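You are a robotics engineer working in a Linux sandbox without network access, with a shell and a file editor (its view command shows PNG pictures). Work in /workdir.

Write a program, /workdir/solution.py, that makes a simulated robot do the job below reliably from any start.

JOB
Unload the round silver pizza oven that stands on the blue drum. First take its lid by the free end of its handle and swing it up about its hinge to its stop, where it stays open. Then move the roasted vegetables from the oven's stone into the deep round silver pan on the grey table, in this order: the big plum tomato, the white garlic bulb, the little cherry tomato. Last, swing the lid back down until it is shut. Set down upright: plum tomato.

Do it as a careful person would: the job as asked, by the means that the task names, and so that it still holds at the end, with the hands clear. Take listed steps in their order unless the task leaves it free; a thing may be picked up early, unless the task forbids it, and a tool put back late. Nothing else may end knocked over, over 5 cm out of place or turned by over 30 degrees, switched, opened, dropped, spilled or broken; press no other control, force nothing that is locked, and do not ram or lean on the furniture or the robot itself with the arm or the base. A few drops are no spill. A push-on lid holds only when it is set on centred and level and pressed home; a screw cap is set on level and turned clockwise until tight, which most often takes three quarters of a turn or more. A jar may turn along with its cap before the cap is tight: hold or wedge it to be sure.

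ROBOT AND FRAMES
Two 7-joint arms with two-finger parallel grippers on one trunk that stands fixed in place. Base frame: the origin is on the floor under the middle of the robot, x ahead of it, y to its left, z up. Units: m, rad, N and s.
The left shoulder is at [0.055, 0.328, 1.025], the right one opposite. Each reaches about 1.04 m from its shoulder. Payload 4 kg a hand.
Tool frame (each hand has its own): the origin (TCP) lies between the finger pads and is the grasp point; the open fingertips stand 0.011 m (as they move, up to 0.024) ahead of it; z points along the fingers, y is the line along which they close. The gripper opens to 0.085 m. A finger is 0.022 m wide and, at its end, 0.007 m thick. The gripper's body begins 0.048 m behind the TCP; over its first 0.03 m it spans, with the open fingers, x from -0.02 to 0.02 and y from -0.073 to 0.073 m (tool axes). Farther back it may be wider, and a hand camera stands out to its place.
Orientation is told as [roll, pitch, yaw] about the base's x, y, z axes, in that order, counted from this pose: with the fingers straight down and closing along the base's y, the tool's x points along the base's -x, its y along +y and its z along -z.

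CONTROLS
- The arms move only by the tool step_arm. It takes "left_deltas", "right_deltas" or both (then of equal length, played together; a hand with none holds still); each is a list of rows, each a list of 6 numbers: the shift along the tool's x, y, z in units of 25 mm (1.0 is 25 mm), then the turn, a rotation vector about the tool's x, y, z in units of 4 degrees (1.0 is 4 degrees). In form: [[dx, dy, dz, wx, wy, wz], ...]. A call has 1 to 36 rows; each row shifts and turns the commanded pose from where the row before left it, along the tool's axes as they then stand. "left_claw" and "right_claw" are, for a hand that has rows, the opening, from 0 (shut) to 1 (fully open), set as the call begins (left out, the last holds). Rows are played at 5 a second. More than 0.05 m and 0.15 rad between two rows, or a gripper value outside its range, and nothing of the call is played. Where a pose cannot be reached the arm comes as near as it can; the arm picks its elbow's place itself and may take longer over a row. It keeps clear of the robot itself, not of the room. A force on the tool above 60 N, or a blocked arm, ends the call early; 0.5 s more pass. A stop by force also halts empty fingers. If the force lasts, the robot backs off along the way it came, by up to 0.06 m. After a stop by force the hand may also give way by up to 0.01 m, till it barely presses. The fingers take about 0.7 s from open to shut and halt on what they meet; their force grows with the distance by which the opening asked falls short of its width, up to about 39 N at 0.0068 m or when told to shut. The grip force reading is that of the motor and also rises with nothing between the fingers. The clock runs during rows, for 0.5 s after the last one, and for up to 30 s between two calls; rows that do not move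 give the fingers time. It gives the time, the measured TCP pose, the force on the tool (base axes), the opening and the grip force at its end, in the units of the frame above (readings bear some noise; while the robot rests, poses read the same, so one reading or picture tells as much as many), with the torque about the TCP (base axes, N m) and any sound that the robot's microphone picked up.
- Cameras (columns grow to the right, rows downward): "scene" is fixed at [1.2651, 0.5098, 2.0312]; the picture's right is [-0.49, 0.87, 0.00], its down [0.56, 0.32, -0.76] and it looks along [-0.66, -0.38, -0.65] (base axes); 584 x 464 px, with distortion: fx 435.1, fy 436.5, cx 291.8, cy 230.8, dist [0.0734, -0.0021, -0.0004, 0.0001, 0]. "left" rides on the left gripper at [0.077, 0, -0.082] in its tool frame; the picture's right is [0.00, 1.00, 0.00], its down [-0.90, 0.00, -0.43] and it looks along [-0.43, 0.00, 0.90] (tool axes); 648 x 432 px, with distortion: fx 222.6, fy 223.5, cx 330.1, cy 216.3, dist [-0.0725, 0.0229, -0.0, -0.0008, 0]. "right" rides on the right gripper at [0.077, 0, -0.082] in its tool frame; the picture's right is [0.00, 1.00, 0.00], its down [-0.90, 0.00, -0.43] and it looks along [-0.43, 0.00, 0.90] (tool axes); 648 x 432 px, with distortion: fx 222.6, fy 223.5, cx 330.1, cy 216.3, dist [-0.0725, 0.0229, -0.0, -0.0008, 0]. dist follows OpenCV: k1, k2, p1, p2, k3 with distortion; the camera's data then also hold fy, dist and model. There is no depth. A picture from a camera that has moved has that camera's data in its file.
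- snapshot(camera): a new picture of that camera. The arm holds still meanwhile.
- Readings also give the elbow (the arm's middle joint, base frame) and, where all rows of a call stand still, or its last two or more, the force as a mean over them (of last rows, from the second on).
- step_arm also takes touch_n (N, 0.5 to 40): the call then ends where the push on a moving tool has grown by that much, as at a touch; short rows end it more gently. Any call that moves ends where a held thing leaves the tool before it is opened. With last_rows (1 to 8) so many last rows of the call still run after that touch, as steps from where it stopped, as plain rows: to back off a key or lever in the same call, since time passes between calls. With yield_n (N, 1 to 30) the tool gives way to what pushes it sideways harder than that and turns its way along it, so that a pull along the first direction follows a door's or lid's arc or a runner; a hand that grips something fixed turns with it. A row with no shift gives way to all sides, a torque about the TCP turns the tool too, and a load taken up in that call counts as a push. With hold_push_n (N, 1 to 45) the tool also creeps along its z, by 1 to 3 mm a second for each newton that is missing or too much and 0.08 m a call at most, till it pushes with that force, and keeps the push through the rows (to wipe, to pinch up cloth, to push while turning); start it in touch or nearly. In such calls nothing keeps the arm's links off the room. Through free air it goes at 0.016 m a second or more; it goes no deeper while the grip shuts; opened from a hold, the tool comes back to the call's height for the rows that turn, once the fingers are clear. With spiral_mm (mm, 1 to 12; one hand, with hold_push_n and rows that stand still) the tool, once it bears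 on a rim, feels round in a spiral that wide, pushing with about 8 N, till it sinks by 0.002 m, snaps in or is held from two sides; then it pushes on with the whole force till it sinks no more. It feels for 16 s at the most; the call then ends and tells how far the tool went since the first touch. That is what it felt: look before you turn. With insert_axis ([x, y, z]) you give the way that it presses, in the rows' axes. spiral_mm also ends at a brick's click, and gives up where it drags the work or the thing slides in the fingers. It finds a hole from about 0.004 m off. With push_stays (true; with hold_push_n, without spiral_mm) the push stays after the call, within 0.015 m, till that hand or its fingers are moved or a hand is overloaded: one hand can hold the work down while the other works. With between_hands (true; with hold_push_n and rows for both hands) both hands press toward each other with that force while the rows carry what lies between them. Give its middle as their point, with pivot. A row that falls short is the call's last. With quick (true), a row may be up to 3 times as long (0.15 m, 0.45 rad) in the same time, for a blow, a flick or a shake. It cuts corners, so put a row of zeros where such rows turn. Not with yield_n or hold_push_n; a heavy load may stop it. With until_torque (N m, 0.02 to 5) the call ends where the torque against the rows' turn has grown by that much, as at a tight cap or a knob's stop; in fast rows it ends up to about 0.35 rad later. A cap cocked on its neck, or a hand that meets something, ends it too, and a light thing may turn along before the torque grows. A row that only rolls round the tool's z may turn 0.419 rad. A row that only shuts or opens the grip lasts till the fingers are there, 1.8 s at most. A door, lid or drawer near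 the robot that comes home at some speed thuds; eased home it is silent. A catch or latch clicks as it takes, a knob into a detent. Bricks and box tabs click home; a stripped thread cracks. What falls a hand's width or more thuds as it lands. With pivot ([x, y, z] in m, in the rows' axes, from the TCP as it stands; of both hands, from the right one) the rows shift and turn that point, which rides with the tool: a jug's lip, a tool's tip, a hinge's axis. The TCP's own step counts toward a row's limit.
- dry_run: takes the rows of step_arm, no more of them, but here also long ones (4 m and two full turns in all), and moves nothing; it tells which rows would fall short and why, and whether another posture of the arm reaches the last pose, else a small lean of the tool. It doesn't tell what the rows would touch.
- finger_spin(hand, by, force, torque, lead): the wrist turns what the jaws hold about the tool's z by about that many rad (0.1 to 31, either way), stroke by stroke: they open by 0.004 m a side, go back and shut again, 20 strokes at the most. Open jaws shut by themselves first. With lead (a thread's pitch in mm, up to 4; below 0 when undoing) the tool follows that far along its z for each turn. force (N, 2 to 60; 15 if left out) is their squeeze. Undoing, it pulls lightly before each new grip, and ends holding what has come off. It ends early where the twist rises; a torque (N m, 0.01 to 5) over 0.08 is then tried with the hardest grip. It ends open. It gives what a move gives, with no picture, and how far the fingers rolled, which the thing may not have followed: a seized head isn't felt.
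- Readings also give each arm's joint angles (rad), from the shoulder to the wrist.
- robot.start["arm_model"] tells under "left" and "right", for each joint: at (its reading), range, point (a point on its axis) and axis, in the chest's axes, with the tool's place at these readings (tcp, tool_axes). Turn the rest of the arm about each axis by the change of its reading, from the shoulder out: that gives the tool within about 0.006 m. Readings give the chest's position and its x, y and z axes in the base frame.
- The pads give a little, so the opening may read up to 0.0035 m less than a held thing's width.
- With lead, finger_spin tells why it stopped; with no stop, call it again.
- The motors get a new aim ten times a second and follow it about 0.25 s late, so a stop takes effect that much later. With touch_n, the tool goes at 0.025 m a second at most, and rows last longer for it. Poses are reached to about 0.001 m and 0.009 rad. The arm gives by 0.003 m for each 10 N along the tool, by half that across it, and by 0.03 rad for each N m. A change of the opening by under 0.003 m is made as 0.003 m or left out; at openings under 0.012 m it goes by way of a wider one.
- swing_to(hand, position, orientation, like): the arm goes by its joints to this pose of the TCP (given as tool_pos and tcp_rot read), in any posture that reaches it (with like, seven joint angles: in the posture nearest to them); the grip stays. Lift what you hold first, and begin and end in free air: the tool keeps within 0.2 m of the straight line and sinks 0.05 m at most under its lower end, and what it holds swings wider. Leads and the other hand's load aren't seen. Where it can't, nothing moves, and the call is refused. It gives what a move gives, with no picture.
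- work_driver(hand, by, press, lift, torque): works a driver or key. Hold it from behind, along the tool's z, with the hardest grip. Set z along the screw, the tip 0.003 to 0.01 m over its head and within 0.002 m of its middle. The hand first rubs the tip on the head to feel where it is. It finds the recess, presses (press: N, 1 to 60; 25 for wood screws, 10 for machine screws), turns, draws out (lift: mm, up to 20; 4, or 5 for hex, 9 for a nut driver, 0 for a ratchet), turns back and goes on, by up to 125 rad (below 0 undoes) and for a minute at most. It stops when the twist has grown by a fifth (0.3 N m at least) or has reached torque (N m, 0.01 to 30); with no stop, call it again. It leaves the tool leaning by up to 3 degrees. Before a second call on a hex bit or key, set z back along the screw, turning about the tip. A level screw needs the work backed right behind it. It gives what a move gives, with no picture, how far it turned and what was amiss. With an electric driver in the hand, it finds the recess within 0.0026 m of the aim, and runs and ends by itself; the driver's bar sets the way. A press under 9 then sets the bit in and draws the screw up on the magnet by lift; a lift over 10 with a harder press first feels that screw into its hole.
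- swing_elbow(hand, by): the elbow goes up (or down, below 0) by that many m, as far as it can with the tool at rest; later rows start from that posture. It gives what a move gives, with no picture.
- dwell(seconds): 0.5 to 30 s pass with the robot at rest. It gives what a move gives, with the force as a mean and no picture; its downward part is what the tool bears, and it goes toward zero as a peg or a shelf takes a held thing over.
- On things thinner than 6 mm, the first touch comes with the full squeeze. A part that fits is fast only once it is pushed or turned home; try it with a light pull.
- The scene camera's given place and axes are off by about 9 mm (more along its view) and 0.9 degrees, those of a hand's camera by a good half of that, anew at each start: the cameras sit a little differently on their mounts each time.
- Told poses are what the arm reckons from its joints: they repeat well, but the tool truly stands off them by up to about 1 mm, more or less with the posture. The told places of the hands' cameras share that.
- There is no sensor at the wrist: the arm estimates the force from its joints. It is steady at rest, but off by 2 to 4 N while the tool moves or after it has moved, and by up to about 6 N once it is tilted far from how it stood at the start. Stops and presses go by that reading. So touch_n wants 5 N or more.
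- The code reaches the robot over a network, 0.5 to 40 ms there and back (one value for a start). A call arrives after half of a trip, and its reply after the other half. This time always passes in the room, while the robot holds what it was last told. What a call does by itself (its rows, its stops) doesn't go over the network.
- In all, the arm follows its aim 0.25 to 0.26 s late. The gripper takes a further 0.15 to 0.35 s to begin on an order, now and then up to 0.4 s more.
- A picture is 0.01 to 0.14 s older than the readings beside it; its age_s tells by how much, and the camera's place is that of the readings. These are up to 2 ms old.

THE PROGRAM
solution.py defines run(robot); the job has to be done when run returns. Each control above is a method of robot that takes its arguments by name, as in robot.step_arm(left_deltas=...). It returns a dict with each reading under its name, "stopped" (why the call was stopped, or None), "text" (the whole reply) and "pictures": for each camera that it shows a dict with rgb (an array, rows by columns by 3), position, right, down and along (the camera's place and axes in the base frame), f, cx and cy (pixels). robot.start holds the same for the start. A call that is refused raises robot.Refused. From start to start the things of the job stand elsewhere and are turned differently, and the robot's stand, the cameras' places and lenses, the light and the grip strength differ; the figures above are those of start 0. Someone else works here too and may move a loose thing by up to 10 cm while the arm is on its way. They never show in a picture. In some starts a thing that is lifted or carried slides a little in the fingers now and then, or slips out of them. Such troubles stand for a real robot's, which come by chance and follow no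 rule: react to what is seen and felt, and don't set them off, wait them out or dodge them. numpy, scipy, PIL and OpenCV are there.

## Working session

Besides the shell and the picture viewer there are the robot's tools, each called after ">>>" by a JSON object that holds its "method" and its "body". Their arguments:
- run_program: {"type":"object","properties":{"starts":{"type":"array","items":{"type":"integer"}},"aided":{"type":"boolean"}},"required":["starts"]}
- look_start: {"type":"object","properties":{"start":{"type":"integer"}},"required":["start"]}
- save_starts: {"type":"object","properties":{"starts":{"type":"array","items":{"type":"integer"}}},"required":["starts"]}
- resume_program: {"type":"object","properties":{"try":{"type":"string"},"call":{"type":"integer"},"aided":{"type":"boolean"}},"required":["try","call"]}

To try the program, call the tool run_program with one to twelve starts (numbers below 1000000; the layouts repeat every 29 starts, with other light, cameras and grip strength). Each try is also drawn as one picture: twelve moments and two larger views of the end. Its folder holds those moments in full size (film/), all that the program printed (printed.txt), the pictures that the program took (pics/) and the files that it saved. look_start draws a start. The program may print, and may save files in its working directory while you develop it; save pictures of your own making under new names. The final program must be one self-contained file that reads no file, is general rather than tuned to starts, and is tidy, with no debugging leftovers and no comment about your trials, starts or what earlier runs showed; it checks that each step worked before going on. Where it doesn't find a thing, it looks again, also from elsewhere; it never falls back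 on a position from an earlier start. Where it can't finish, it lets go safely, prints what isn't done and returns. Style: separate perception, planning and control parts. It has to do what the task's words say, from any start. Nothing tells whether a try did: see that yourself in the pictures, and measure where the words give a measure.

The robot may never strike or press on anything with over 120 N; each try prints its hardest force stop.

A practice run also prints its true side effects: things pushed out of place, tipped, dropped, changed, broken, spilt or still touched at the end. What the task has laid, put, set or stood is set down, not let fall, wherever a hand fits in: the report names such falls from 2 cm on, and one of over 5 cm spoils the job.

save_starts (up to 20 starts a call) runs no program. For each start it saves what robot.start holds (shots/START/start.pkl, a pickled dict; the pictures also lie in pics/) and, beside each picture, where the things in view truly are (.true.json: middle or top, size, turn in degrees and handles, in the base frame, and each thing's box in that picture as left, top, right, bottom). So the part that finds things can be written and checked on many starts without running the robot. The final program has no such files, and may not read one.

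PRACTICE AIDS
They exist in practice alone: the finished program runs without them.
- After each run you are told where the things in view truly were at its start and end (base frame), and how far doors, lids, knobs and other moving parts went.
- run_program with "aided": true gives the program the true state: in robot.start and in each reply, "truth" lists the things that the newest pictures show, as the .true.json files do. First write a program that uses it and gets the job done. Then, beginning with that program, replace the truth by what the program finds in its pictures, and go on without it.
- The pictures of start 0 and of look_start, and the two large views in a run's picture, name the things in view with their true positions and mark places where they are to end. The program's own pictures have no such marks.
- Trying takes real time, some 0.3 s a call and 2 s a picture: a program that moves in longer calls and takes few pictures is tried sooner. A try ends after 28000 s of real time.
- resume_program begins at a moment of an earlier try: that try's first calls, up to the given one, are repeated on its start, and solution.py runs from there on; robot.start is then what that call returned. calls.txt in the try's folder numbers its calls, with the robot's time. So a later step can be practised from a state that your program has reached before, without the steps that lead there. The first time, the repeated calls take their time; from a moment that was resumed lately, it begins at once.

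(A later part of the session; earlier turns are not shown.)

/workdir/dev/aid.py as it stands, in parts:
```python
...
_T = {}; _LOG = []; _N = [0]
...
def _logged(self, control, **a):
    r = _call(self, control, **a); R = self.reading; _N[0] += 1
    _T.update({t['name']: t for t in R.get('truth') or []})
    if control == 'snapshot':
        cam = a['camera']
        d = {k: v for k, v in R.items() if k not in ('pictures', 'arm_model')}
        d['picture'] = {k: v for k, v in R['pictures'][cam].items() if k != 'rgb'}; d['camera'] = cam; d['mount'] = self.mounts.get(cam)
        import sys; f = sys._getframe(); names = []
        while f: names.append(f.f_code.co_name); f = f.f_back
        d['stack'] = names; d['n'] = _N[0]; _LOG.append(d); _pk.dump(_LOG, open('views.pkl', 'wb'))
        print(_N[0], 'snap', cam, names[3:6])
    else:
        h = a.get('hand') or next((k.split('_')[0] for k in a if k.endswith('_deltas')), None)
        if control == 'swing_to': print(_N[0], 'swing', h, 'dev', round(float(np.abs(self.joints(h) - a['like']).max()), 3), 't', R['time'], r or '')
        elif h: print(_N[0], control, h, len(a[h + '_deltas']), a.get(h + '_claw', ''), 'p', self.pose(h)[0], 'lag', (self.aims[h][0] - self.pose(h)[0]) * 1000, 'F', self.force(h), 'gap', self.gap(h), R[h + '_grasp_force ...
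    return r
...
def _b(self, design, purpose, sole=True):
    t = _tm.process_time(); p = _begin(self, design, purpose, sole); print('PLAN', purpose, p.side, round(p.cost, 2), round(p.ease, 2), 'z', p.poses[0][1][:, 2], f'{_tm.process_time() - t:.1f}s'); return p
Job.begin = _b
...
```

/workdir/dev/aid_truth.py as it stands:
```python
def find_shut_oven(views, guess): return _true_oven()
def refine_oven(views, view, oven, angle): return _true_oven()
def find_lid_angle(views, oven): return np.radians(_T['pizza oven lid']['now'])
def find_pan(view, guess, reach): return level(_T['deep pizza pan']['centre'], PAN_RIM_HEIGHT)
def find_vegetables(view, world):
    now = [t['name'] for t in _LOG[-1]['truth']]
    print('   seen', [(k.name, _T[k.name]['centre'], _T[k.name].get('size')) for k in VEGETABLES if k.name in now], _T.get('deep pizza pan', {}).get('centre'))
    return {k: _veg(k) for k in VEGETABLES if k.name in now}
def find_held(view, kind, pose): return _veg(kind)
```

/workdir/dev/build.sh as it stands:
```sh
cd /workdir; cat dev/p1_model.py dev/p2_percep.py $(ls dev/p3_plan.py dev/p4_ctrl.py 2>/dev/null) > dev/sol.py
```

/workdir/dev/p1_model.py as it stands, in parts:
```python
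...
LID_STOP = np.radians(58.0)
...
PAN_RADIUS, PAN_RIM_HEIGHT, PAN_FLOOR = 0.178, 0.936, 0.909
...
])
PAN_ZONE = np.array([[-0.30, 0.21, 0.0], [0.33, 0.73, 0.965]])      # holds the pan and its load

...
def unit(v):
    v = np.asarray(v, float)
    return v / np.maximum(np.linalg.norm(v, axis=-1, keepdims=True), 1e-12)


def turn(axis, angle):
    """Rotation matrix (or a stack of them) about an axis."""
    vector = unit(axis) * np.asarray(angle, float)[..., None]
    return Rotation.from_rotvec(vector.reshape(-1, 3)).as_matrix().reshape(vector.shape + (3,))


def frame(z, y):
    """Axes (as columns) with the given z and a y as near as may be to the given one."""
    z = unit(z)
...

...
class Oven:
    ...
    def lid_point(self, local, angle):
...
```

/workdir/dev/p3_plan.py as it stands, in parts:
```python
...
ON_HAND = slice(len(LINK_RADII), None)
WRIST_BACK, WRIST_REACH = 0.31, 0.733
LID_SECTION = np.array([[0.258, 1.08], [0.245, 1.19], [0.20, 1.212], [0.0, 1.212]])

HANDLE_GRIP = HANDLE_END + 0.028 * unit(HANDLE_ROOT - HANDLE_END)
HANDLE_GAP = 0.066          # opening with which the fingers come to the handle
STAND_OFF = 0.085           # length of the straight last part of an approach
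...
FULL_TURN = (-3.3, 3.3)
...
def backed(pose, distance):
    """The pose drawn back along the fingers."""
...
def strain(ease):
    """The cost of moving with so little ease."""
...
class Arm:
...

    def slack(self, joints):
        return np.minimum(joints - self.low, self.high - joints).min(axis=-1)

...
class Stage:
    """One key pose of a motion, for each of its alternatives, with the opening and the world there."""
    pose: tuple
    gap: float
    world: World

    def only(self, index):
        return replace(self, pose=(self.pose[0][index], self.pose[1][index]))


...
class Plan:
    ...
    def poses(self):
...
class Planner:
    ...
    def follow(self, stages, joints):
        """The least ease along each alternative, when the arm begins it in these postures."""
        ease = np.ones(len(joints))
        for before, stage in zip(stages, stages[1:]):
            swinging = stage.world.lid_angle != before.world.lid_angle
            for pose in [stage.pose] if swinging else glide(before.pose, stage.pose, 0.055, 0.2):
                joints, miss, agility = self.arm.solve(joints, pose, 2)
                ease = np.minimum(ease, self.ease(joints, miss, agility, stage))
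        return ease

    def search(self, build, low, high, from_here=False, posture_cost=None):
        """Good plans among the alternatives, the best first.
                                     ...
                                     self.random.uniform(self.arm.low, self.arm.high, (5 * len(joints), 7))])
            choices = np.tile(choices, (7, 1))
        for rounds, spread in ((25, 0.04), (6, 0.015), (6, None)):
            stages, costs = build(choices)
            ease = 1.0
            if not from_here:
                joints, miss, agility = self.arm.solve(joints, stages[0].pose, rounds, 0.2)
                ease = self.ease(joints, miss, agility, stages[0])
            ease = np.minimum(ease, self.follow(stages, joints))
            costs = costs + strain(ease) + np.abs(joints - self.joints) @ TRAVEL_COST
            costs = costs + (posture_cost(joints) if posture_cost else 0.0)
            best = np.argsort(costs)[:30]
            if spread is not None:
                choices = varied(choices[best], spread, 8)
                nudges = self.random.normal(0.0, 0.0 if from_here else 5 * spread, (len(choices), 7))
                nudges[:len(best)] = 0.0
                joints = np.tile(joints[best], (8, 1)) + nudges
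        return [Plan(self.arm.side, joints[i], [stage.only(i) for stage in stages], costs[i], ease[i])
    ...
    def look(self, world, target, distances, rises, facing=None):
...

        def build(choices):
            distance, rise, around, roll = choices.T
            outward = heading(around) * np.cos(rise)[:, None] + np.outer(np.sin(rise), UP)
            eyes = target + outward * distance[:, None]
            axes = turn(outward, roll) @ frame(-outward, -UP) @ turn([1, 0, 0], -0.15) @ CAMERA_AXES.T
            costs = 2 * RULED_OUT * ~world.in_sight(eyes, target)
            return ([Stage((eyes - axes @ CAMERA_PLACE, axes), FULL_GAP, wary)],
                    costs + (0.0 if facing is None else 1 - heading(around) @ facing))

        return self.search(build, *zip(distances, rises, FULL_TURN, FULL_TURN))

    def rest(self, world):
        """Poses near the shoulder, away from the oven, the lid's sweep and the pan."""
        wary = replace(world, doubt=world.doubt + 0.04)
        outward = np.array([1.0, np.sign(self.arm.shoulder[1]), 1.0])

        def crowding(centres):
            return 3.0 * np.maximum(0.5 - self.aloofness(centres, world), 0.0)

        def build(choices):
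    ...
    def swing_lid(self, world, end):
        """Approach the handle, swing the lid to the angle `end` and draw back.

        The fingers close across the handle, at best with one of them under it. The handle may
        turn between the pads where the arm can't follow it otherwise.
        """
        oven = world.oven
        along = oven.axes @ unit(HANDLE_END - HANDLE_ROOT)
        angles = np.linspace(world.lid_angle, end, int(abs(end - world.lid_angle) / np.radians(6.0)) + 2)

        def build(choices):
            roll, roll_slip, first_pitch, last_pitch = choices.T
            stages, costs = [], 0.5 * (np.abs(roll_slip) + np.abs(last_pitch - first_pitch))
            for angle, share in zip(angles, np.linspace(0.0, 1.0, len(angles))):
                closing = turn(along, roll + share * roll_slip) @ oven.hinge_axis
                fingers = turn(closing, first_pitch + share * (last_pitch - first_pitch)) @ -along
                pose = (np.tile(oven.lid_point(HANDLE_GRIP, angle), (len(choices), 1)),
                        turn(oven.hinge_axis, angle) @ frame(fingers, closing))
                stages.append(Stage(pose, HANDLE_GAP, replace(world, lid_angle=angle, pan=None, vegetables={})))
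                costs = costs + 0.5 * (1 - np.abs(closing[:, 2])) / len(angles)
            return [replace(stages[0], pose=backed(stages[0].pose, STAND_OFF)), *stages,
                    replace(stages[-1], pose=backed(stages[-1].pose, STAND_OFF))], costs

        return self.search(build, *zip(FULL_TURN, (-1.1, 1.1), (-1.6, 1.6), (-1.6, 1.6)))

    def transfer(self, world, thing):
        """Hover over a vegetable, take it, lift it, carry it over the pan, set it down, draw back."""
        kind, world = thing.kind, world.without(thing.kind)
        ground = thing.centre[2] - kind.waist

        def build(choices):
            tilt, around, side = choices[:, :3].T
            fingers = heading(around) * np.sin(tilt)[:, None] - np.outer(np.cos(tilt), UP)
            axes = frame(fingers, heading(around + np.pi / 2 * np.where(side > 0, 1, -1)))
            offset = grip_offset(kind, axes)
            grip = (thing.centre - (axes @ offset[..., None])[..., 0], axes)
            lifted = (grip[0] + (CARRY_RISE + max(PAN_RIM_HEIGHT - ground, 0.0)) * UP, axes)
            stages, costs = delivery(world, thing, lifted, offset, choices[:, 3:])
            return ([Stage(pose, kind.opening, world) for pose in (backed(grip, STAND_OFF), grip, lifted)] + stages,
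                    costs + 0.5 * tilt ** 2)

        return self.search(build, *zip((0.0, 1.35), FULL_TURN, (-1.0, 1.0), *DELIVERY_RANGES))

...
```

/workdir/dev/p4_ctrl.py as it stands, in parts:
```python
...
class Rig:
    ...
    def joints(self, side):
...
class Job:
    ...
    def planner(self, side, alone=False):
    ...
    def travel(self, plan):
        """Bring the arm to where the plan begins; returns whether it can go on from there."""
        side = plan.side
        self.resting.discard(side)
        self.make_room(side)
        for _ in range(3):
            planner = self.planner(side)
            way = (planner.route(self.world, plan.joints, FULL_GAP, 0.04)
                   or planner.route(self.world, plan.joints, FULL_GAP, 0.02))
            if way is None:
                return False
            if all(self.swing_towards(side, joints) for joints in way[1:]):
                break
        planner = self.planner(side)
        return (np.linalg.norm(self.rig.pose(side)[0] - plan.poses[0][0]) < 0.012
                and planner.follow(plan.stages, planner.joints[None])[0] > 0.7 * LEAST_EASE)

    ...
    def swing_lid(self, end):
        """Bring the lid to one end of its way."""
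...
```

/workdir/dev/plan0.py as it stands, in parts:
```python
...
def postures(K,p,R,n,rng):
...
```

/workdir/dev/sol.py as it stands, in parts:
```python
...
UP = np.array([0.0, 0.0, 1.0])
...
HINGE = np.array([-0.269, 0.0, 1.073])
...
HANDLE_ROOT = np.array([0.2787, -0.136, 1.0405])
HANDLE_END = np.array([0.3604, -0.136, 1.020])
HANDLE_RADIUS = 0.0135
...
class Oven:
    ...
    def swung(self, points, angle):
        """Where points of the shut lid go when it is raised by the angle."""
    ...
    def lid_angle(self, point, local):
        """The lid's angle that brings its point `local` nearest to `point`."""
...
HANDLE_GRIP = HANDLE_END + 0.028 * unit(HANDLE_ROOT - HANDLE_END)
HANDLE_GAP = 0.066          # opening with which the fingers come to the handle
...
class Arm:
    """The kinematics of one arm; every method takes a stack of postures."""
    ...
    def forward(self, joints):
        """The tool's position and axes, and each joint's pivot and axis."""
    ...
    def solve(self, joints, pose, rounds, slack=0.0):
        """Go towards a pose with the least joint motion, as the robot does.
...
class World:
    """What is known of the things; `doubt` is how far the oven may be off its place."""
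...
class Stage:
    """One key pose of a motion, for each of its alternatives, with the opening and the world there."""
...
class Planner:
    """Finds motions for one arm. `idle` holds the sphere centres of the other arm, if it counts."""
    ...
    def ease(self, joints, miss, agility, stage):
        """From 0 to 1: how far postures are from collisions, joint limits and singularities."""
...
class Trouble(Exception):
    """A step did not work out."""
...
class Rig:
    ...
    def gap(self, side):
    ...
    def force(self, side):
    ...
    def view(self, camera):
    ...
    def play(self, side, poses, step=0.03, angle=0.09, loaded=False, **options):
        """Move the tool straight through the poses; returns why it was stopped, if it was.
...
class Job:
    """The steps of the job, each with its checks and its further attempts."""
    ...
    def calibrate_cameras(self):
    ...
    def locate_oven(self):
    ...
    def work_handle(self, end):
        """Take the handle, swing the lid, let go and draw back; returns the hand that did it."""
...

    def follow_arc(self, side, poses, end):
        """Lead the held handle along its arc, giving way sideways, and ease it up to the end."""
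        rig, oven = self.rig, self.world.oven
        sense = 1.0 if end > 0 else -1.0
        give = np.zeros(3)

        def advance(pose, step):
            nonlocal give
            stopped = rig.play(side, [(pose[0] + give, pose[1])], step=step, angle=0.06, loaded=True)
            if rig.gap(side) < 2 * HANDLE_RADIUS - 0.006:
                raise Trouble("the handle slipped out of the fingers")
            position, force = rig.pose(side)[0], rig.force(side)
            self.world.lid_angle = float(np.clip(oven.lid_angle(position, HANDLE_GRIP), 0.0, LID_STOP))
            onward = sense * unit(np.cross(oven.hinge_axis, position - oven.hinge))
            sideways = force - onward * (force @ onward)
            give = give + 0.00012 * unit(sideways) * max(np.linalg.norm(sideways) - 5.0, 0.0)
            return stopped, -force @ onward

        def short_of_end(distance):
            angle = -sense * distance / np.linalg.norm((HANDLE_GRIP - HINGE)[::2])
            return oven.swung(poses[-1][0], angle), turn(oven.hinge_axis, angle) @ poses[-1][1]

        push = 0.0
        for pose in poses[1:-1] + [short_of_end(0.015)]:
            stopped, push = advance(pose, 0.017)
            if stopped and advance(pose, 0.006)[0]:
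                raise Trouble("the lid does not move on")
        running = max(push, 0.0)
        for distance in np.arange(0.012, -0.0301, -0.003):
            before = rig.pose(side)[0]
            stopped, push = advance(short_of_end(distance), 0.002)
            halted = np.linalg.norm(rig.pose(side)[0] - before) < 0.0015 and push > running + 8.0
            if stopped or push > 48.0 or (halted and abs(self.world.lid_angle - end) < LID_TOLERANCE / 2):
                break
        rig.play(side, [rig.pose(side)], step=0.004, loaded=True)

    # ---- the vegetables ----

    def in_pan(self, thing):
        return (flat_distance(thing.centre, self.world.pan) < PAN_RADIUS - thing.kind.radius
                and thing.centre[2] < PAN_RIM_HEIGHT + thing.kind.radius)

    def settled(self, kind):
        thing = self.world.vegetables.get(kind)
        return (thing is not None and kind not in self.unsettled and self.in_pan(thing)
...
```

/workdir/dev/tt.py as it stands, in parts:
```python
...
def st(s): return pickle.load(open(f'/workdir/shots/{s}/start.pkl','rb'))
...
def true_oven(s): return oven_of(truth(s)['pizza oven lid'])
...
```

```bash
cd /workdir/dev; cat t3.py; cat > t5.py <<'E'
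from tt import *
S=st(3); arm=Arm(S,'right')
def load(j):
    p,ax,piv,sp=arm.forward(j)
    lev=lambda P: np.cross(P-piv[:,1],-UP).__mul__(sp[:,1]).sum(-1)
    g=9.81*(1.98*lev(piv[:,3])+2.02*lev(piv[:,5])+1.17*lev(p))
    return g,lev(p)
J=np.array([[-0.056,1.014,0.087,0.845,-1.311,0.806,-0.272],[-0.051,1.023,0.105,0.81,-1.278,0.833,-0.326],[-0.045,1.04,0.127,0.744,-1.215,0.878,-0.415]])
print(load(J))
o=true_oven(3); w=World(o); w.pan=np.array([0.897,-0.252,0.936])
pl=Planner(arm,J[0],None,np.random.default_rng(0))
rng=np.random.default_rng(0)
for ang in (0,10,20,30,45,58):
    a=np.radians(ang); N=30000
    P=o.lid_point(HANDLE_GRIP,a)
    z=unit(unit(P-arm.shoulder)+rng.normal(0,.5,(N,3))); along=turn(o.hinge_axis,a)@o.axes@unit(HANDLE_END-HANDLE_ROOT)
    y=unit(np.cross(z,along))*rng.choice([-1,1],(N,1))
    pose=(P-0.005*z,frame(z,y))
    j,miss,ag=arm.solve(rng.uniform(arm.low,arm.high,(N,7)),pose,30,0.15)
    e=pl.ease(j,miss,ag,Stage(pose,HANDLE_GAP,replace(w,lid_angle=a)))
    g,l=load(j); sp=(32-np.abs(g))/np.abs(l)
    for lim in (0.2,-5):
        ok=np.where((e>lim)&(miss<0.001))[0]; b=ok[np.argsort(-sp[ok])[:2]]
        for i in b: print(ang,lim,'spare %.1f'%sp[i],'ease %.2f'%e[i],j[i],z[i],arm.forward(j[i:i+1])[2][0,3])
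E
python3 t5.py
```

```text
from tt import *
rng=np.random.default_rng(0)
for s in [int(a) for a in sys.argv[1:]]:
    S=st(s); o=true_oven(s); W=World(o); arms={h:Arm(S,h) for h in ('left','right')}
    for h,a in arms.items():
        P=Planner(a,a.known_joints,None,rng)
        t=time.time(); r=P.rest(W); print(s,h,'rest',f'{time.time()-t:.1f}s',r and (round(r[0].cost,2),r[0].poses[0][0],r[0].joints))
        for a0,a1 in ((0,LID_STOP),):
            t=time.time(); r=P.swing_lid(replace(W,lid_angle=a0),a1)
            print('   lid',f'{time.time()-t:.1f}s',len(r),[(round(p.cost,2),round(p.ease,2)) for p in r[:3]])
            if r:
                p=r[0]; sl=rotation_between(turn(o.hinge_axis,a1-a0)@p.poses[1][1],p.poses[-2][1])
                print('      z',p.poses[1][1][:,2]@o.axes,'y',p.poses[1][1][:,1]@o.axes,'slip',np.degrees(np.linalg.norm(sl)).round(),p.joints)
(array([29.843, 29.974, 30.2  ]), array([0.858, 0.858, 0.859]))
0 0.2 spare 8.3 ease 0.21 [ 2.723 -1.051  2.216  1.292  2.636  0.185  2.698] [ 0.886  0.335 -0.321] [ 0.398 -0.463  1.238]
0 0.2 spare 8.3 ease 0.21 [ 2.761 -1.057  2.243  1.376  2.876  0.416  2.4  ] [ 0.939  0.246 -0.242] [ 0.404 -0.451  1.236]
0 -5 spare 10.6 ease -2.48 [ 2.554 -1.611  1.551  1.372  0.031 -0.351  2.904] [0.908 0.42  0.006] [ 0.417 -0.554  1.015]
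0 -5 spare 10.6 ease -1.98 [ 2.558 -1.493  1.713  1.377  0.175 -0.373  2.589] [ 0.911  0.412 -0.015] [ 0.417 -0.55   1.064]
10 0.2 spare 10.3 ease 0.26 [ 2.655 -1.013  2.066  1.291  2.85   0.21   2.67 ] [ 0.918  0.363 -0.156] [ 0.38  -0.482  1.253]
10 0.2 spare 10.2 ease 0.23 [ 2.676 -1.028  1.948  1.276  2.255  0.371  0.194] [ 0.934  0.274 -0.23 ] [ 0.386 -0.478  1.247]
10 -5 spare 11.0 ease -0.61 [ 2.58  -1.198  1.801  1.317  2.876  0.274  2.904] [ 0.913  0.403 -0.068] [ 0.397 -0.526  1.184]
10 -5 spare 11.0 ease -0.72 [ 2.582 -1.216  1.817  1.344 -0.03  -0.334  2.672] [ 0.921  0.39  -0.018] [ 0.4   -0.527  1.177]
20 0.2 spare 12.2 ease 0.36 [ 2.633 -0.981  1.929  1.287 -0.151 -0.282 -0.429] [0.928 0.371 0.018] [ 0.369 -0.487  1.264]
20 0.2 spare 12.2 ease 0.34 [ 2.615 -0.986  1.895  1.224 -0.486 -0.137 -0.064] [ 0.903  0.428 -0.039] [ 0.367 -0.493  1.262]
20 -5 spare 12.3 ease 0.06 [ 2.597 -1.076  1.779  1.279  2.904  0.264 -0.198] [0.913 0.406 0.039] [ 0.381 -0.509  1.23 ]
20 -5 spare 12.3 ease 0.06 [ 2.603 -1.075  1.78   1.293  2.904  0.305 -0.201] [0.921 0.386 0.045] [ 0.382 -0.507  1.231]
30 0.2 spare 14.2 ease 0.77 [ 2.67  -0.879  1.844  1.211 -0.589 -0.276  0.137] [0.927 0.368 0.069] [ 0.351 -0.464  1.298]
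30 0.2 spare 14.1 ease 0.71 [ 2.673 -0.894  1.807  1.22  -0.621 -0.33   0.2  ] [0.935 0.347 0.07 ] [ 0.355 -0.465  1.293]
30 -5 spare 14.2 ease 0.77 [ 2.67  -0.879  1.844  1.211 -0.589 -0.276  0.137] [0.927 0.368 0.069] [ 0.351 -0.464  1.298]
30 -5 spare 14.2 ease 0.16 [ 2.639 -0.933  1.806  1.214  2.904  0.219 -0.163] [0.896 0.426 0.124] [ 0.359 -0.48   1.28 ]
45 0.2 spare 17.1 ease 0.65 [ 2.753 -0.786  1.749  1.082  2.34   0.229  0.587] [0.869 0.449 0.21 ] [ 0.336 -0.429  1.327]
45 0.2 spare 17.0 ease 0.83 [ 2.737 -0.816  1.736  1.095 -0.501 -0.192  0.304] [0.843 0.476 0.249] [ 0.343 -0.437  1.318]
45 -5 spare 17.1 ease 0.16 [ 2.756 -0.75   1.852  1.079  2.601  0.151 -2.904] [0.854 0.471 0.221] [ 0.327 -0.424  1.337]
45 -5 spare 17.1 ease 0.65 [ 2.753 -0.786  1.749  1.082  2.34   0.229  0.587] [0.869 0.449 0.21 ] [ 0.336 -0.429  1.327]
58 0.2 spare 18.3 ease 0.21 [ 2.892 -0.703  1.801  0.892 -2.05  -0.085 -1.162] [0.75  0.595 0.288] [ 0.322 -0.383  1.35 ]
58 0.2 spare 18.2 ease 0.21 [ 2.891 -0.694  1.887  0.945  0.578 -0.074 -0.72 ] [0.729 0.584 0.358] [ 0.32  -0.382  1.352]
58 -5 spare 18.3 ease 0.21 [ 2.892 -0.703  1.801  0.892 -2.05  -0.085 -1.162] [0.75  0.595 0.288] [ 0.322 -0.383  1.35 ]
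58 -5 spare 18.2 ease 0.21 [ 2.891 -0.694  1.887  0.945  0.578 -0.074 -0.72 ] [0.729 0.584 0.358] [ 0.32  -0.382  1.352]
```

```bash
cd /workdir; python3 - <<'E'
p=open('dev/p1_model.py').read()
p=p.replace("PAN_ZONE = np.array([[-0.30, 0.21, 0.0], [0.33, 0.73, 0.965]])      # holds the pan and its load","PAN_ZONE = np.array([[-0.30, 0.21, 0.0], [0.33, 0.73, PAN_RIM_HEIGHT]])     # wherever the pan may be")
open('dev/p1_model.py','w').write(p)
p=open('dev/p3_plan.py').read()
p=p.replace("""WRIST_BACK, WRIST_REACH = 0.31, 0.733
""","""WRIST_BACK, WRIST_REACH = 0.31, 0.733
ARM_WEIGHTS = 9.81 * np.array([1.98, 2.02, 1.17])    # N, lumped at the elbow, the wrist and the tool
SHOULDER_TORQUE = 32.0      # N m, the most that the shoulder's motor gives
LID_LOAD = 17.0             # N that the arm should have to spare when it raises the lid
""")
p=p.replace('''    def slack(self, joints):
''','''    def lift(self, joints):
        """The weight (N) that the tool can raise before the shoulder's motor is at its limit."""
        position, _, pivots, spindles = self.forward(joints)
        arms = np.stack([pivots[:, 3], pivots[:, 5], position], axis=1) - pivots[:, 1:2]
        levers = np.sum(np.cross(arms, UP) * spindles[:, 1:2], axis=-1)
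        return (SHOULDER_TORQUE - np.abs(levers @ ARM_WEIGHTS)) / np.maximum(np.abs(levers[:, 2]), 0.1)

    def slack(self, joints):
''')
p=p.replace('''    world: World

    def only(''','''    world: World
    load: float = 4.0

    def only(''')
p=p.replace('''        """The least ease along each alternative, when the arm begins it in these postures."""
        ease = np.ones(len(joints))
''','''        """The least ease and the greatest lack of strength (N) along each alternative, begun in these postures."""
        ease, lack = np.ones(len(joints)), np.maximum(stages[0].load - self.arm.lift(joints), 0.0)
''')
p=p.replace('''                ease = np.minimum(ease, self.ease(joints, miss, agility, stage))
        return ease
''','''                ease = np.minimum(ease, self.ease(joints, miss, agility, stage))
            lack = np.maximum(lack, stage.load - self.arm.lift(joints))
        return ease, lack
''')
p=p.replace('''            ease = np.minimum(ease, self.follow(stages, joints))
            costs = costs + strain(ease) + np.abs''','''            onward, lack = self.follow(stages, joints)
            ease = np.minimum(ease, onward)
            costs = costs + strain(ease) + 0.2 * lack + 0.03 * lack ** 2 + np.abs''')
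old=p[p.index("        def build(choices):\n            roll, roll_slip"):p.index("    def transfer(")]
new='''        def build(choices):
            roll, roll_slip, first_pitch, last_pitch = choices.T
            end_on = np.maximum(np.abs(first_pitch), np.abs(last_pitch)) < np.radians(58.0)
            pivot = np.where(end_on, 0.018, 0.002)[:, None]
            stages, costs = [], 1.5 * np.abs(roll_slip) + np.where(end_on, 1.0, 2.0) * np.abs(last_pitch - first_pitch)
            for angle, share in zip(angles, np.linspace(0.0, 1.0, len(angles))):
                closing = turn(along, roll + share * roll_slip) @ oven.hinge_axis
                fingers = turn(closing, first_pitch + share * (last_pitch - first_pitch)) @ -along
                axes = turn(oven.hinge_axis, angle) @ frame(fingers, closing)
                stages.append(Stage((oven.lid_point(HANDLE_GRIP, angle) - pivot * axes[..., 2], axes), HANDLE_GAP,
                                    replace(world, lid_angle=angle, pan=None), load))
                costs = costs + 0.5 * (1 - np.abs(closing[:, 2])) / len(angles)
            return [replace(stages[0], pose=backed(stages[0].pose, STAND_OFF)), *stages,
                    replace(stages[-1], pose=backed(stages[-1].pose, STAND_OFF))], costs

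        return self.search(build, *zip(FULL_TURN, (-1.1, 1.1), (-2.0, 2.0), (-2.0, 2.0)))

'''
p=p.replace(old,new)
p=p.replace('''        angles = np.linspace(world.lid_angle, end, int(abs(end - world.lid_angle) / np.radians(6.0)) + 2)
''','''        angles = np.linspace(world.lid_angle, end, int(abs(end - world.lid_angle) / np.radians(6.0)) + 2)
        load = LID_LOAD if end > 0 else LID_LOAD / 2
''')
open('dev/p3_plan.py','w').write(p)
c=open('dev/p4_ctrl.py').read()
c=c.replace("planner.follow(plan.stages, planner.joints[None])[0] > 0.7","planner.follow(plan.stages, planner.joints[None])[0][0] > 0.7")
open('dev/p4_ctrl.py','w').write(c)
E
sh dev/build.sh; cd dev; cat > t3.py <<'E'
from tt import *
rng=np.random.default_rng(0)
for s in [int(a) for a in sys.argv[1:]]:
    S=st(s); o=true_oven(s); W=World(o); arms={h:Arm(S,h) for h in ('left','right')}
    along=o.axes@unit(HANDLE_END-HANDLE_ROOT)
    for h,a in arms.items():
        P=Planner(a,a.known_joints,None,rng)
        for a0,a1 in ((0,LID_STOP),(LID_STOP,0)):
            t=time.time(); r=P.swing_lid(replace(W,lid_angle=a0),a1)
            if r:
                p=r[0]; rel=[turn(o.hinge_axis,-an)@q[1] for an,q in ((a0,p.poses[1]),(a1,p.poses[-2]))]
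                pit=[np.degrees(np.arctan2(np.cross(-along,q[:,2])@q[:,1],-along@q[:,2])).round() for q in rel]
                roll=np.degrees(np.arccos(np.clip(rel[0][:,1]@rel[1][:,1],-1,1))).round()
                e,lack=P.follow(p.stages,p.joints[None])
                print(s,h,'open' if a1 else 'shut',f'{time.time()-t:.1f}s cost {p.cost:.2f} ease {p.ease:.2f} lift {p.stages[1].load-lack[0]:.1f}','pitch',*pit,'roll',roll,'z',p.poses[1][1][:,2],'y',p.poses[1][1][:,1],p.joints)
E
python3 t3.py 0 1 7 2 3 3 9 26
```

```text
0 left open 1.7s cost 2.66 ease 0.79 lift 14.9 pitch -20.0 57.0 roll 0.0 z [ 0.494 -0.866 -0.075] y [-0.795 -0.485  0.364] [-1.193  1.413 -1.504  2.2    2.157 -0.092 -1.043]
0 left shut 1.8s cost 2.23 ease 0.97 lift 8.5 pitch 49.0 -37.0 roll 0.0 z [ 0.664 -0.742  0.089] y [-0.748 -0.659  0.08 ] [-0.139  0.956 -2.337  1.011  1.833  0.891 -0.422]
0 right open 1.6s cost 1.39 ease 0.96 lift 17.0 pitch 79.0 77.0 roll 39.0 z [ 0.843  0.225 -0.488] y [0.33  0.5   0.801] [ 0.33   0.619 -1.13   1.888  1.803  1.249 -0.007]
0 right shut 1.5s cost 1.13 ease 0.87 lift 8.5 pitch 83.0 71.0 roll 14.0 z [ 0.848  0.522 -0.09 ] y [ 0.417 -0.554  0.72 ] [-0.638  0.57  -1.936  0.916  1.088  0.852  0.551]
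1 left open 1.4s cost 2.04 ease 0.99 lift 17.0 pitch -37.0 41.0 roll 3.0 z [ 0.42  -0.829 -0.368] y [-0.808 -0.526  0.263] [-1.194  1.563 -2.12   2.109  1.122  0.843 -0.154]
1 left shut 1.6s cost 2.12 ease 0.99 lift 8.5 pitch 45.0 -43.0 roll 0.0 z [ 0.686 -0.727  0.004] y [-0.723 -0.682  0.114] [-0.674  0.378 -1.53   1.067  0.075  0.47   0.198]
1 right open 1.5s cost 1.44 ease 1.00 lift 16.9 pitch 76.0 72.0 roll 40.0 z [ 0.841  0.169 -0.514] y [0.367 0.519 0.772] [ 1.157  0.433 -0.144  1.74   1.368  0.938  0.07 ]
1 right shut 1.5s cost 0.82 ease 0.91 lift 8.5 pitch 71.0 69.0 roll 20.0 z [ 0.947  0.297 -0.126] y [ 0.295 -0.637  0.712] [ 0.294  0.065 -0.361  0.96   0.528  0.748  0.375]
7 left open 1.5s cost 2.49 ease 0.96 lift 16.8 pitch -50.0 48.0 roll 2.0 z [ 0.497 -0.638 -0.588] y [-0.796 -0.605 -0.017] [-1.235  0.418 -1.656  2.14  -0.426  0.256  1.052]
7 left shut 1.5s cost 2.38 ease 0.95 lift 8.5 pitch 53.0 -45.0 roll 2.0 z [ 0.691 -0.707  0.154] y [-0.723 -0.682  0.114] [-1.931 -0.27  -2.064  1.215 -1.764  0.587  1.292]
7 right open 1.7s cost 1.50 ease 0.83 lift 17.0 pitch 82.0 79.0 roll 39.0 z [ 0.745  0.172 -0.644] y [0.462 0.563 0.685] [ 0.247  0.38  -1.088  1.867  1.366  1.046  0.289]
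7 right shut 1.7s cost 1.28 ease 1.00 lift 8.5 pitch 64.0 61.0 roll 40.0 z [ 0.957  0.201 -0.208] y [ 0.289 -0.64   0.712] [ 0.169  0.031 -0.269  0.867  0.291  0.907  0.592]
2 left open 1.7s cost 2.13 ease 0.94 lift 17.0 pitch -40.0 45.0 roll 2.0 z [ 0.405 -0.817 -0.411] y [-0.809 -0.53   0.255] [-1.253  1.041 -1.587  1.934  0.076  0.514  0.845]
2 left shut 1.7s cost 2.21 ease 0.85 lift 8.5 pitch 52.0 -28.0 roll 4.0 z [ 0.799 -0.593  0.101] y [-0.597 -0.76   0.258] [-0.347  0.776 -2.082  1.182  1.865  0.799 -1.021]
2 right open 1.7s cost 1.85 ease 0.88 lift 15.1 pitch 77.0 69.0 roll 27.0 z [ 0.922  0.353 -0.161] y [0.039 0.326 0.944] [ 0.59   0.781 -0.828  2.079  2.314  1.515 -0.575]
2 right shut 1.6s cost 0.89 ease 0.77 lift 8.5 pitch 75.0 74.0 roll 15.0 z [ 0.929  0.36  -0.089] y [ 0.311 -0.627  0.714] [-0.163  0.195 -0.87   0.921  0.578  0.649  0.447]
3 right open 1.7s cost 6.56 ease 0.31 lift 6.8 pitch 113.0 112.0 roll 11.0 z [ 0.932  0.276 -0.235] y [-0.27   0.097 -0.958] [-0.45   0.904 -0.857  1.631 -0.102 -0.496 -1.008]
3 right shut 1.7s cost 1.21 ease 0.59 lift 6.3 pitch 114.0 115.0 roll 1.0 z [0.962 0.211 0.17 ] y [ 0.269 -0.652 -0.709] [ 1.372  0.396  1.264  1.156 -0.14   0.1   -1.049]
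3 right open 1.6s cost 6.70 ease 0.23 lift 6.8 pitch 109.0 109.0 roll 12.0 z [ 0.907  0.345 -0.243] y [-0.287  0.083 -0.954] [-0.491  0.909 -0.846  1.592  0.13  -0.385 -1.202]
3 right shut 1.6s cost 1.30 ease 0.68 lift 5.8 pitch 115.0 115.0 roll 3.0 z [0.952 0.233 0.198] y [ 0.303 -0.632 -0.713] [ 1.35   0.369  1.207  1.203 -0.023  0.019 -1.143]
9 left open 1.7s cost 2.81 ease 0.64 lift 17.0 pitch 50.0 -46.0 roll 2.0 z [ 0.829  0.107 -0.549] y [0.063 0.957 0.282] [ 0.199  0.192 -0.955  2.104 -1.781 -1.107 -1.712]
9 left shut 1.7s cost 2.64 ease 0.69 lift 8.5 pitch 45.0 -47.0 roll 1.0 z [ 0.969 -0.248  0.009] y [-0.246 -0.963 -0.114] [-0.058  0.202 -0.631  1.021  0.767  0.454 -0.472]
9 right open 1.7s cost 8.47 ease 0.21 lift 7.2 pitch 34.0 -57.0 roll 12.0 z [ 0.847 -0.485 -0.217] y [ 0.262  0.737 -0.624] [-1.649 -1.748 -0.393  0.817  1.905 -1.774 -0.33 ]
9 right shut 1.7s cost 2.79 ease 0.81 lift 6.8 pitch 86.0 78.0 roll 60.0 z [0.683 0.505 0.528] y [ 0.298 -0.852  0.43 ] [ 0.36   0.497 -0.144  1.223  0.252 -0.714  0.317]
26 right open 1.8s cost 1.49 ease 0.69 lift 17.0 pitch 46.0 56.0 roll 29.0 z [ 0.568 -0.822 -0.05 ] y [0.348 0.184 0.919] [ 1.142  0.711  0.288  2.132  1.193  1.455 -0.805]
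26 right shut 1.7s cost 1.48 ease 0.99 lift 8.5 pitch 59.0 62.0 roll 47.0 z [ 0.792 -0.525 -0.312] y [-0.165 -0.676  0.719] [-0.287 -0.178  0.183  0.858  0.131  1.207  0.805]
```

```bash
cd /workdir; python3 - <<'E'
c=open('dev/p4_ctrl.py').read()
old=c[c.index("    def follow_arc("):c.index("    # ---- the vegetables ----")]
new='''    def follow_arc(self, side, poses, end):
        """Lead the held handle along its arc, giving way sideways, and ease it up to the end."""
        rig, oven = self.rig, self.world.oven
        sense = 1.0 if end > 0 else -1.0
        held = (oven.lid_point(HANDLE_GRIP, end) - poses[-1][0]) @ poses[-1][1]
        give = np.zeros(3)

        def advance(pose, step):
            nonlocal give
            stopped = rig.play(side, [(pose[0] + give, pose[1])], step=step, angle=0.06, loaded=True)
            if rig.gap(side) < 2 * HANDLE_RADIUS - 0.006:
                raise Trouble("the handle slipped out of the fingers")
            (position, axes), force = rig.pose(side), rig.force(side)
            self.world.lid_angle = float(np.clip(oven.lid_angle(position + axes @ held, HANDLE_GRIP), 0.0, LID_STOP))
            onward = sense * unit(np.cross(oven.hinge_axis, position - oven.hinge))
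            sideways = force - onward * (force @ onward)
            give = give + 0.0002 * unit(sideways) * max(np.linalg.norm(sideways) - 6.0, 0.0)
            return stopped, -force @ onward

        def short_of_end(distance):
            angle = -sense * distance / np.linalg.norm((HANDLE_GRIP - HINGE)[::2])
            return oven.swung(poses[-1][0], angle), turn(oven.hinge_axis, angle) @ poses[-1][1]

        running = 0.0
        for pose in poses[1:-1] + [short_of_end(0.025)]:
            stopped, running = advance(pose, 0.017)
            if stopped and advance(pose, 0.006)[0]:
                raise Trouble("the lid does not move on")
        for distance in np.arange(0.021, -0.04, -0.004):
            before = rig.pose(side)[0]
            stopped, push = advance(short_of_end(distance), 0.002)
            if stopped or (np.linalg.norm(rig.pose(side)[0] - before) < 0.001 and push > max(running, 0.0) + 9.0):
                break
        rig.play(side, [rig.pose(side)], step=0.004, loaded=True)

'''
c=c.replace(old,new)
open('dev/p4_ctrl.py','w').write(c)
E
cat > dev/aid_lid.py <<'E'
def _run(self):
    self.calibrate_cameras(); self.locate_oven()
    try:
        self.work_handle(LID_STOP); self.rig.view('left'); self.rig.view('right'); print('lid', _T['pizza oven lid']['now'])
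    except Trouble as t: print('TROUBLE', t); return
    self.world.lid_angle = LID_STOP
    if _T['pizza oven lid']['axis'][0] > -0.5: self.work_handle(0.0)
Job.run = _run
E
python3 - <<'E'
a=open('/workdir/dev/aid.py').read()
a=a.replace("R[h + '_grasp_force'], 't'","R[h + '_grasp_force'], 'lift %.1f' % self.arms[h].lift(self.joints(h)[None])[0], 't'").replace("(self.aims[h][0] - self.pose(h)[0]) * 1000","((self.aims[h][0] - self.pose(h)[0]) * 1000).round(1)").replace("r or '', R.get('sound'","(r or '')[:70], R.get('sound'")
a=a.replace("print('PLAN', purpose","print('PLAN', p.joints, purpose")
a+='''
import builtins as _bi
_F = open('log.txt', 'w')
def print(*a):
    _bi.print(*a, file=_F, flush=True)
    if a and isinstance(a[0], str) and a[0][:3] in ('Try', 'TRO', 'lid', 'Not', 'Don'): _bi.print(*a)
'''
open('/workdir/dev/aid.py','w').write(a)
E
sh dev/build.sh; cat dev/sol.py dev/aid.py dev/aid_truth.py dev/aid_lid.py > solution.py
```

```text
(no output)
```

>>> {"method": "run_program", "body": {"starts": [3,32,9], "aided": true}}

```text
start 3: the program ran to its end; ended at 83 s after 46 calls; force stops 0; side effects: none; picture: runs/018_start3/film.png
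truly, at the start (base frame, m): pizza oven lid middle [0.835, 0.139, 1.183], turned to -0.0 degrees (shut 0.0, open 58.0); deep pizza pan middle [0.897, -0.252, 0.92], turned 139.0 degrees; round kitchen scale middle [0.398, -0.388, 1.07], turned 90.0 degrees; tall oregano tin middle [0.382, -0.238, 1.104], turned 110.0 degrees; shortening tub middle [0.365, 0.295, 1.168], turned 60.0 degrees; potato straws bag middle [0.433, -0.537, 1.061]; black padded pouch middle [0.431, -0.131, 1.067]; plastic tag middle [0.559, -0.377, 0.909], turned 65.0 degrees; white coffee thermos middle [0.321, -0.138, 1.175], turned 170.0 degrees; blue bag roll middle [0.305, -0.551, 1.079], turned 91.0 degrees; thermos cap middle [0.318, -0.152, 1.296], turned 170.0 degrees; yeast jar middle [0.398, 0.018, 1.115], turned 150.0 degrees; annatto jar middle [0.398, 0.018, 1.246], turned 60.0 degrees; slicer carriage middle [0.816, -0.614, 1.09], slid to 0.0 (shut 0.0, open 0.13)
truly, at the end (base frame, m): pizza oven lid middle [0.702, 0.317, 1.366], turned to 57.8 degrees (shut 0.0, open 58.0); plum tomato middle [0.804, 0.023, 1.068]; deep pizza pan middle [0.897, -0.252, 0.92], turned 139.0 degrees; garlic bulb middle [0.726, 0.161, 1.07], turned -33.0 degrees; cherry tomato middle [0.741, 0.057, 1.058], turned -169.0 degrees; shortening tub middle [0.365, 0.295, 1.168], turned 60.0 degrees; annatto jar middle [0.398, 0.018, 1.246], turned 60.0 degrees
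truly, parts that move: pizza oven lid turns from 0 (shut) to 58 (open) degrees: -0 at the start, -0 to 58 on the way, 57.8 at the end; slicer carriage slides from 0 (shut) to 130 (open) mm: 0 at the start, 0 to 0 on the way, 0 at the end
lid 57.8

start 32: the program ran to its end; ended at 30 s after 11 calls; force stops 0; side effects: none; picture: runs/018_start32/film.png
truly, at the start (base frame, m): pizza oven lid middle [0.835, 0.139, 1.183], turned to -0.0 degrees (shut 0.0, open 58.0); deep pizza pan middle [0.897, -0.252, 0.92], turned 139.0 degrees; round kitchen scale middle [0.398, -0.388, 1.07], turned 90.0 degrees; tall oregano tin middle [0.382, -0.238, 1.104], turned 110.0 degrees; shortening tub middle [0.365, 0.295, 1.168], turned 60.0 degrees; potato straws bag middle [0.433, -0.537, 1.061]; black padded pouch middle [0.431, -0.131, 1.067]; plastic tag middle [0.559, -0.377, 0.909], turned 65.0 degrees; white coffee thermos middle [0.321, -0.138, 1.175], turned 170.0 degrees; blue bag roll middle [0.305, -0.551, 1.079], turned 91.0 degrees; thermos cap middle [0.318, -0.152, 1.296], turned 170.0 degrees; can opener key middle [0.401, -0.635, 1.079], turned to 0.0 degrees (shut 0.0, open 360.0); can opener middle [0.393, -0.687, 1.058], turned 82.0 degrees; yeast jar middle [0.398, 0.018, 1.115], turned 150.0 degrees; annatto jar middle [0.398, 0.018, 1.246], turned 60.0 degrees; slicer carriage middle [0.816, -0.614, 1.09], slid to 0.0 (shut 0.0, open 0.13)
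truly, at the end (base frame, m): pizza oven lid middle [0.835, 0.139, 1.183], turned to -0.0 degrees (shut 0.0, open 58.0); deep pizza pan middle [0.897, -0.252, 0.92], turned 139.0 degrees; slicer carriage middle [0.816, -0.614, 1.09], slid to 0.0 (shut 0.0, open 0.13); slicer food pusher middle [0.786, -0.683, 1.102], slid to -0.0 (shut 0.0, open 0.15); shortening tub middle [0.365, 0.295, 1.168], turned 60.0 degrees; round kitchen scale middle [0.398, -0.388, 1.07], turned 90.0 degrees; tall oregano tin middle [0.382, -0.238, 1.104], turned 110.0 degrees; plastic tag middle [0.559, -0.377, 0.909], turned 65.0 degrees; black padded pouch middle [0.431, -0.131, 1.067]; potato straws bag middle [0.433, -0.537, 1.061]
truly, parts that move: pizza oven lid turns from 0 (shut) to 58 (open) degrees: -0 at the start, -0 to -0 on the way, -0 at the end; can opener key turns from 0 (shut) to 360 (open) degrees: 0 at the start, 0 to 0 on the way, 0 at the end; slicer carriage slides from 0 (shut) to 130 (open) mm: 0 at the start, 0 to 0 on the way, 0 at the end; slicer food pusher slides from 0 (shut) to 150 (open) mm: -0 at the start, -0 to -0 on the way, -0 at the end
TROUBLE the robot refused swing_to: it found no way there; nothing moved

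start 9: the program ran to its end; ended at 112 s after 68 calls; force stops 0; side effects: none; picture: runs/018_start9/film.png
truly, at the start (base frame, m): pizza oven lid middle [0.852, -0.053, 1.183], turned to -0.0 degrees (shut 0.0, open 58.0); deep pizza pan middle [0.586, 0.258, 0.92], turned -131.0 degrees; slicer carriage middle [0.333, 0.493, 1.09], slid to 0.0 (shut 0.0, open 0.13); slicer food pusher middle [0.304, 0.564, 1.102], slid to -0.0 (shut 0.0, open 0.15); slicer gauge plate middle [0.211, 0.54, 1.069], slid to 0.0 (shut 0.0, open 0.008); deli slicer frame middle [0.261, 0.596, 1.069], turned -45.0 degrees; oven igniter key middle [0.637, -0.124, 1.026], slid to -0.0 (shut 0.0, open 0.003); oven thermometer needle middle [0.621, -0.122, 0.928], turned to 13.0 degrees (shut 0.0, open 250.0); plastic tag middle [0.545, 0.644, 0.909], turned -70.0 degrees
truly, at the end (base frame, m): pizza oven lid middle [0.852, -0.053, 1.183], turned to -0.0 degrees (shut 0.0, open 58.0); deep pizza pan middle [0.586, 0.258, 0.92], turned -131.0 degrees; oven igniter key middle [0.637, -0.124, 1.026], slid to -0.0 (shut 0.0, open 0.003); slicer carriage middle [0.333, 0.493, 1.09], slid to 0.0 (shut 0.0, open 0.13)
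truly, parts that move: pizza oven lid turns from 0 (shut) to 58 (open) degrees: -0 at the start, -0 to 58 on the way, -0 at the end; slicer carriage slides from 0 (shut) to 130 (open) mm: 0 at the start, 0 to 0 on the way, 0 at the end; slicer food pusher slides from 0 (shut) to 150 (open) mm: -0 at the start, -0 to -0 on the way, -0 at the end; slicer gauge plate slides from 0 (shut) to 8 (open) mm: 0 at the start, 0 to 0 on the way, 0 at the end; oven igniter key slides from 0 (shut) to 3 (open) mm: -0 at the start, -0 to -0 on the way, -0 at the end; oven thermometer needle turns from 0 (shut) to 250 (open) degrees: 13 at the start, 13 to 13 on the way, 13 at the end
lid 57.8
```

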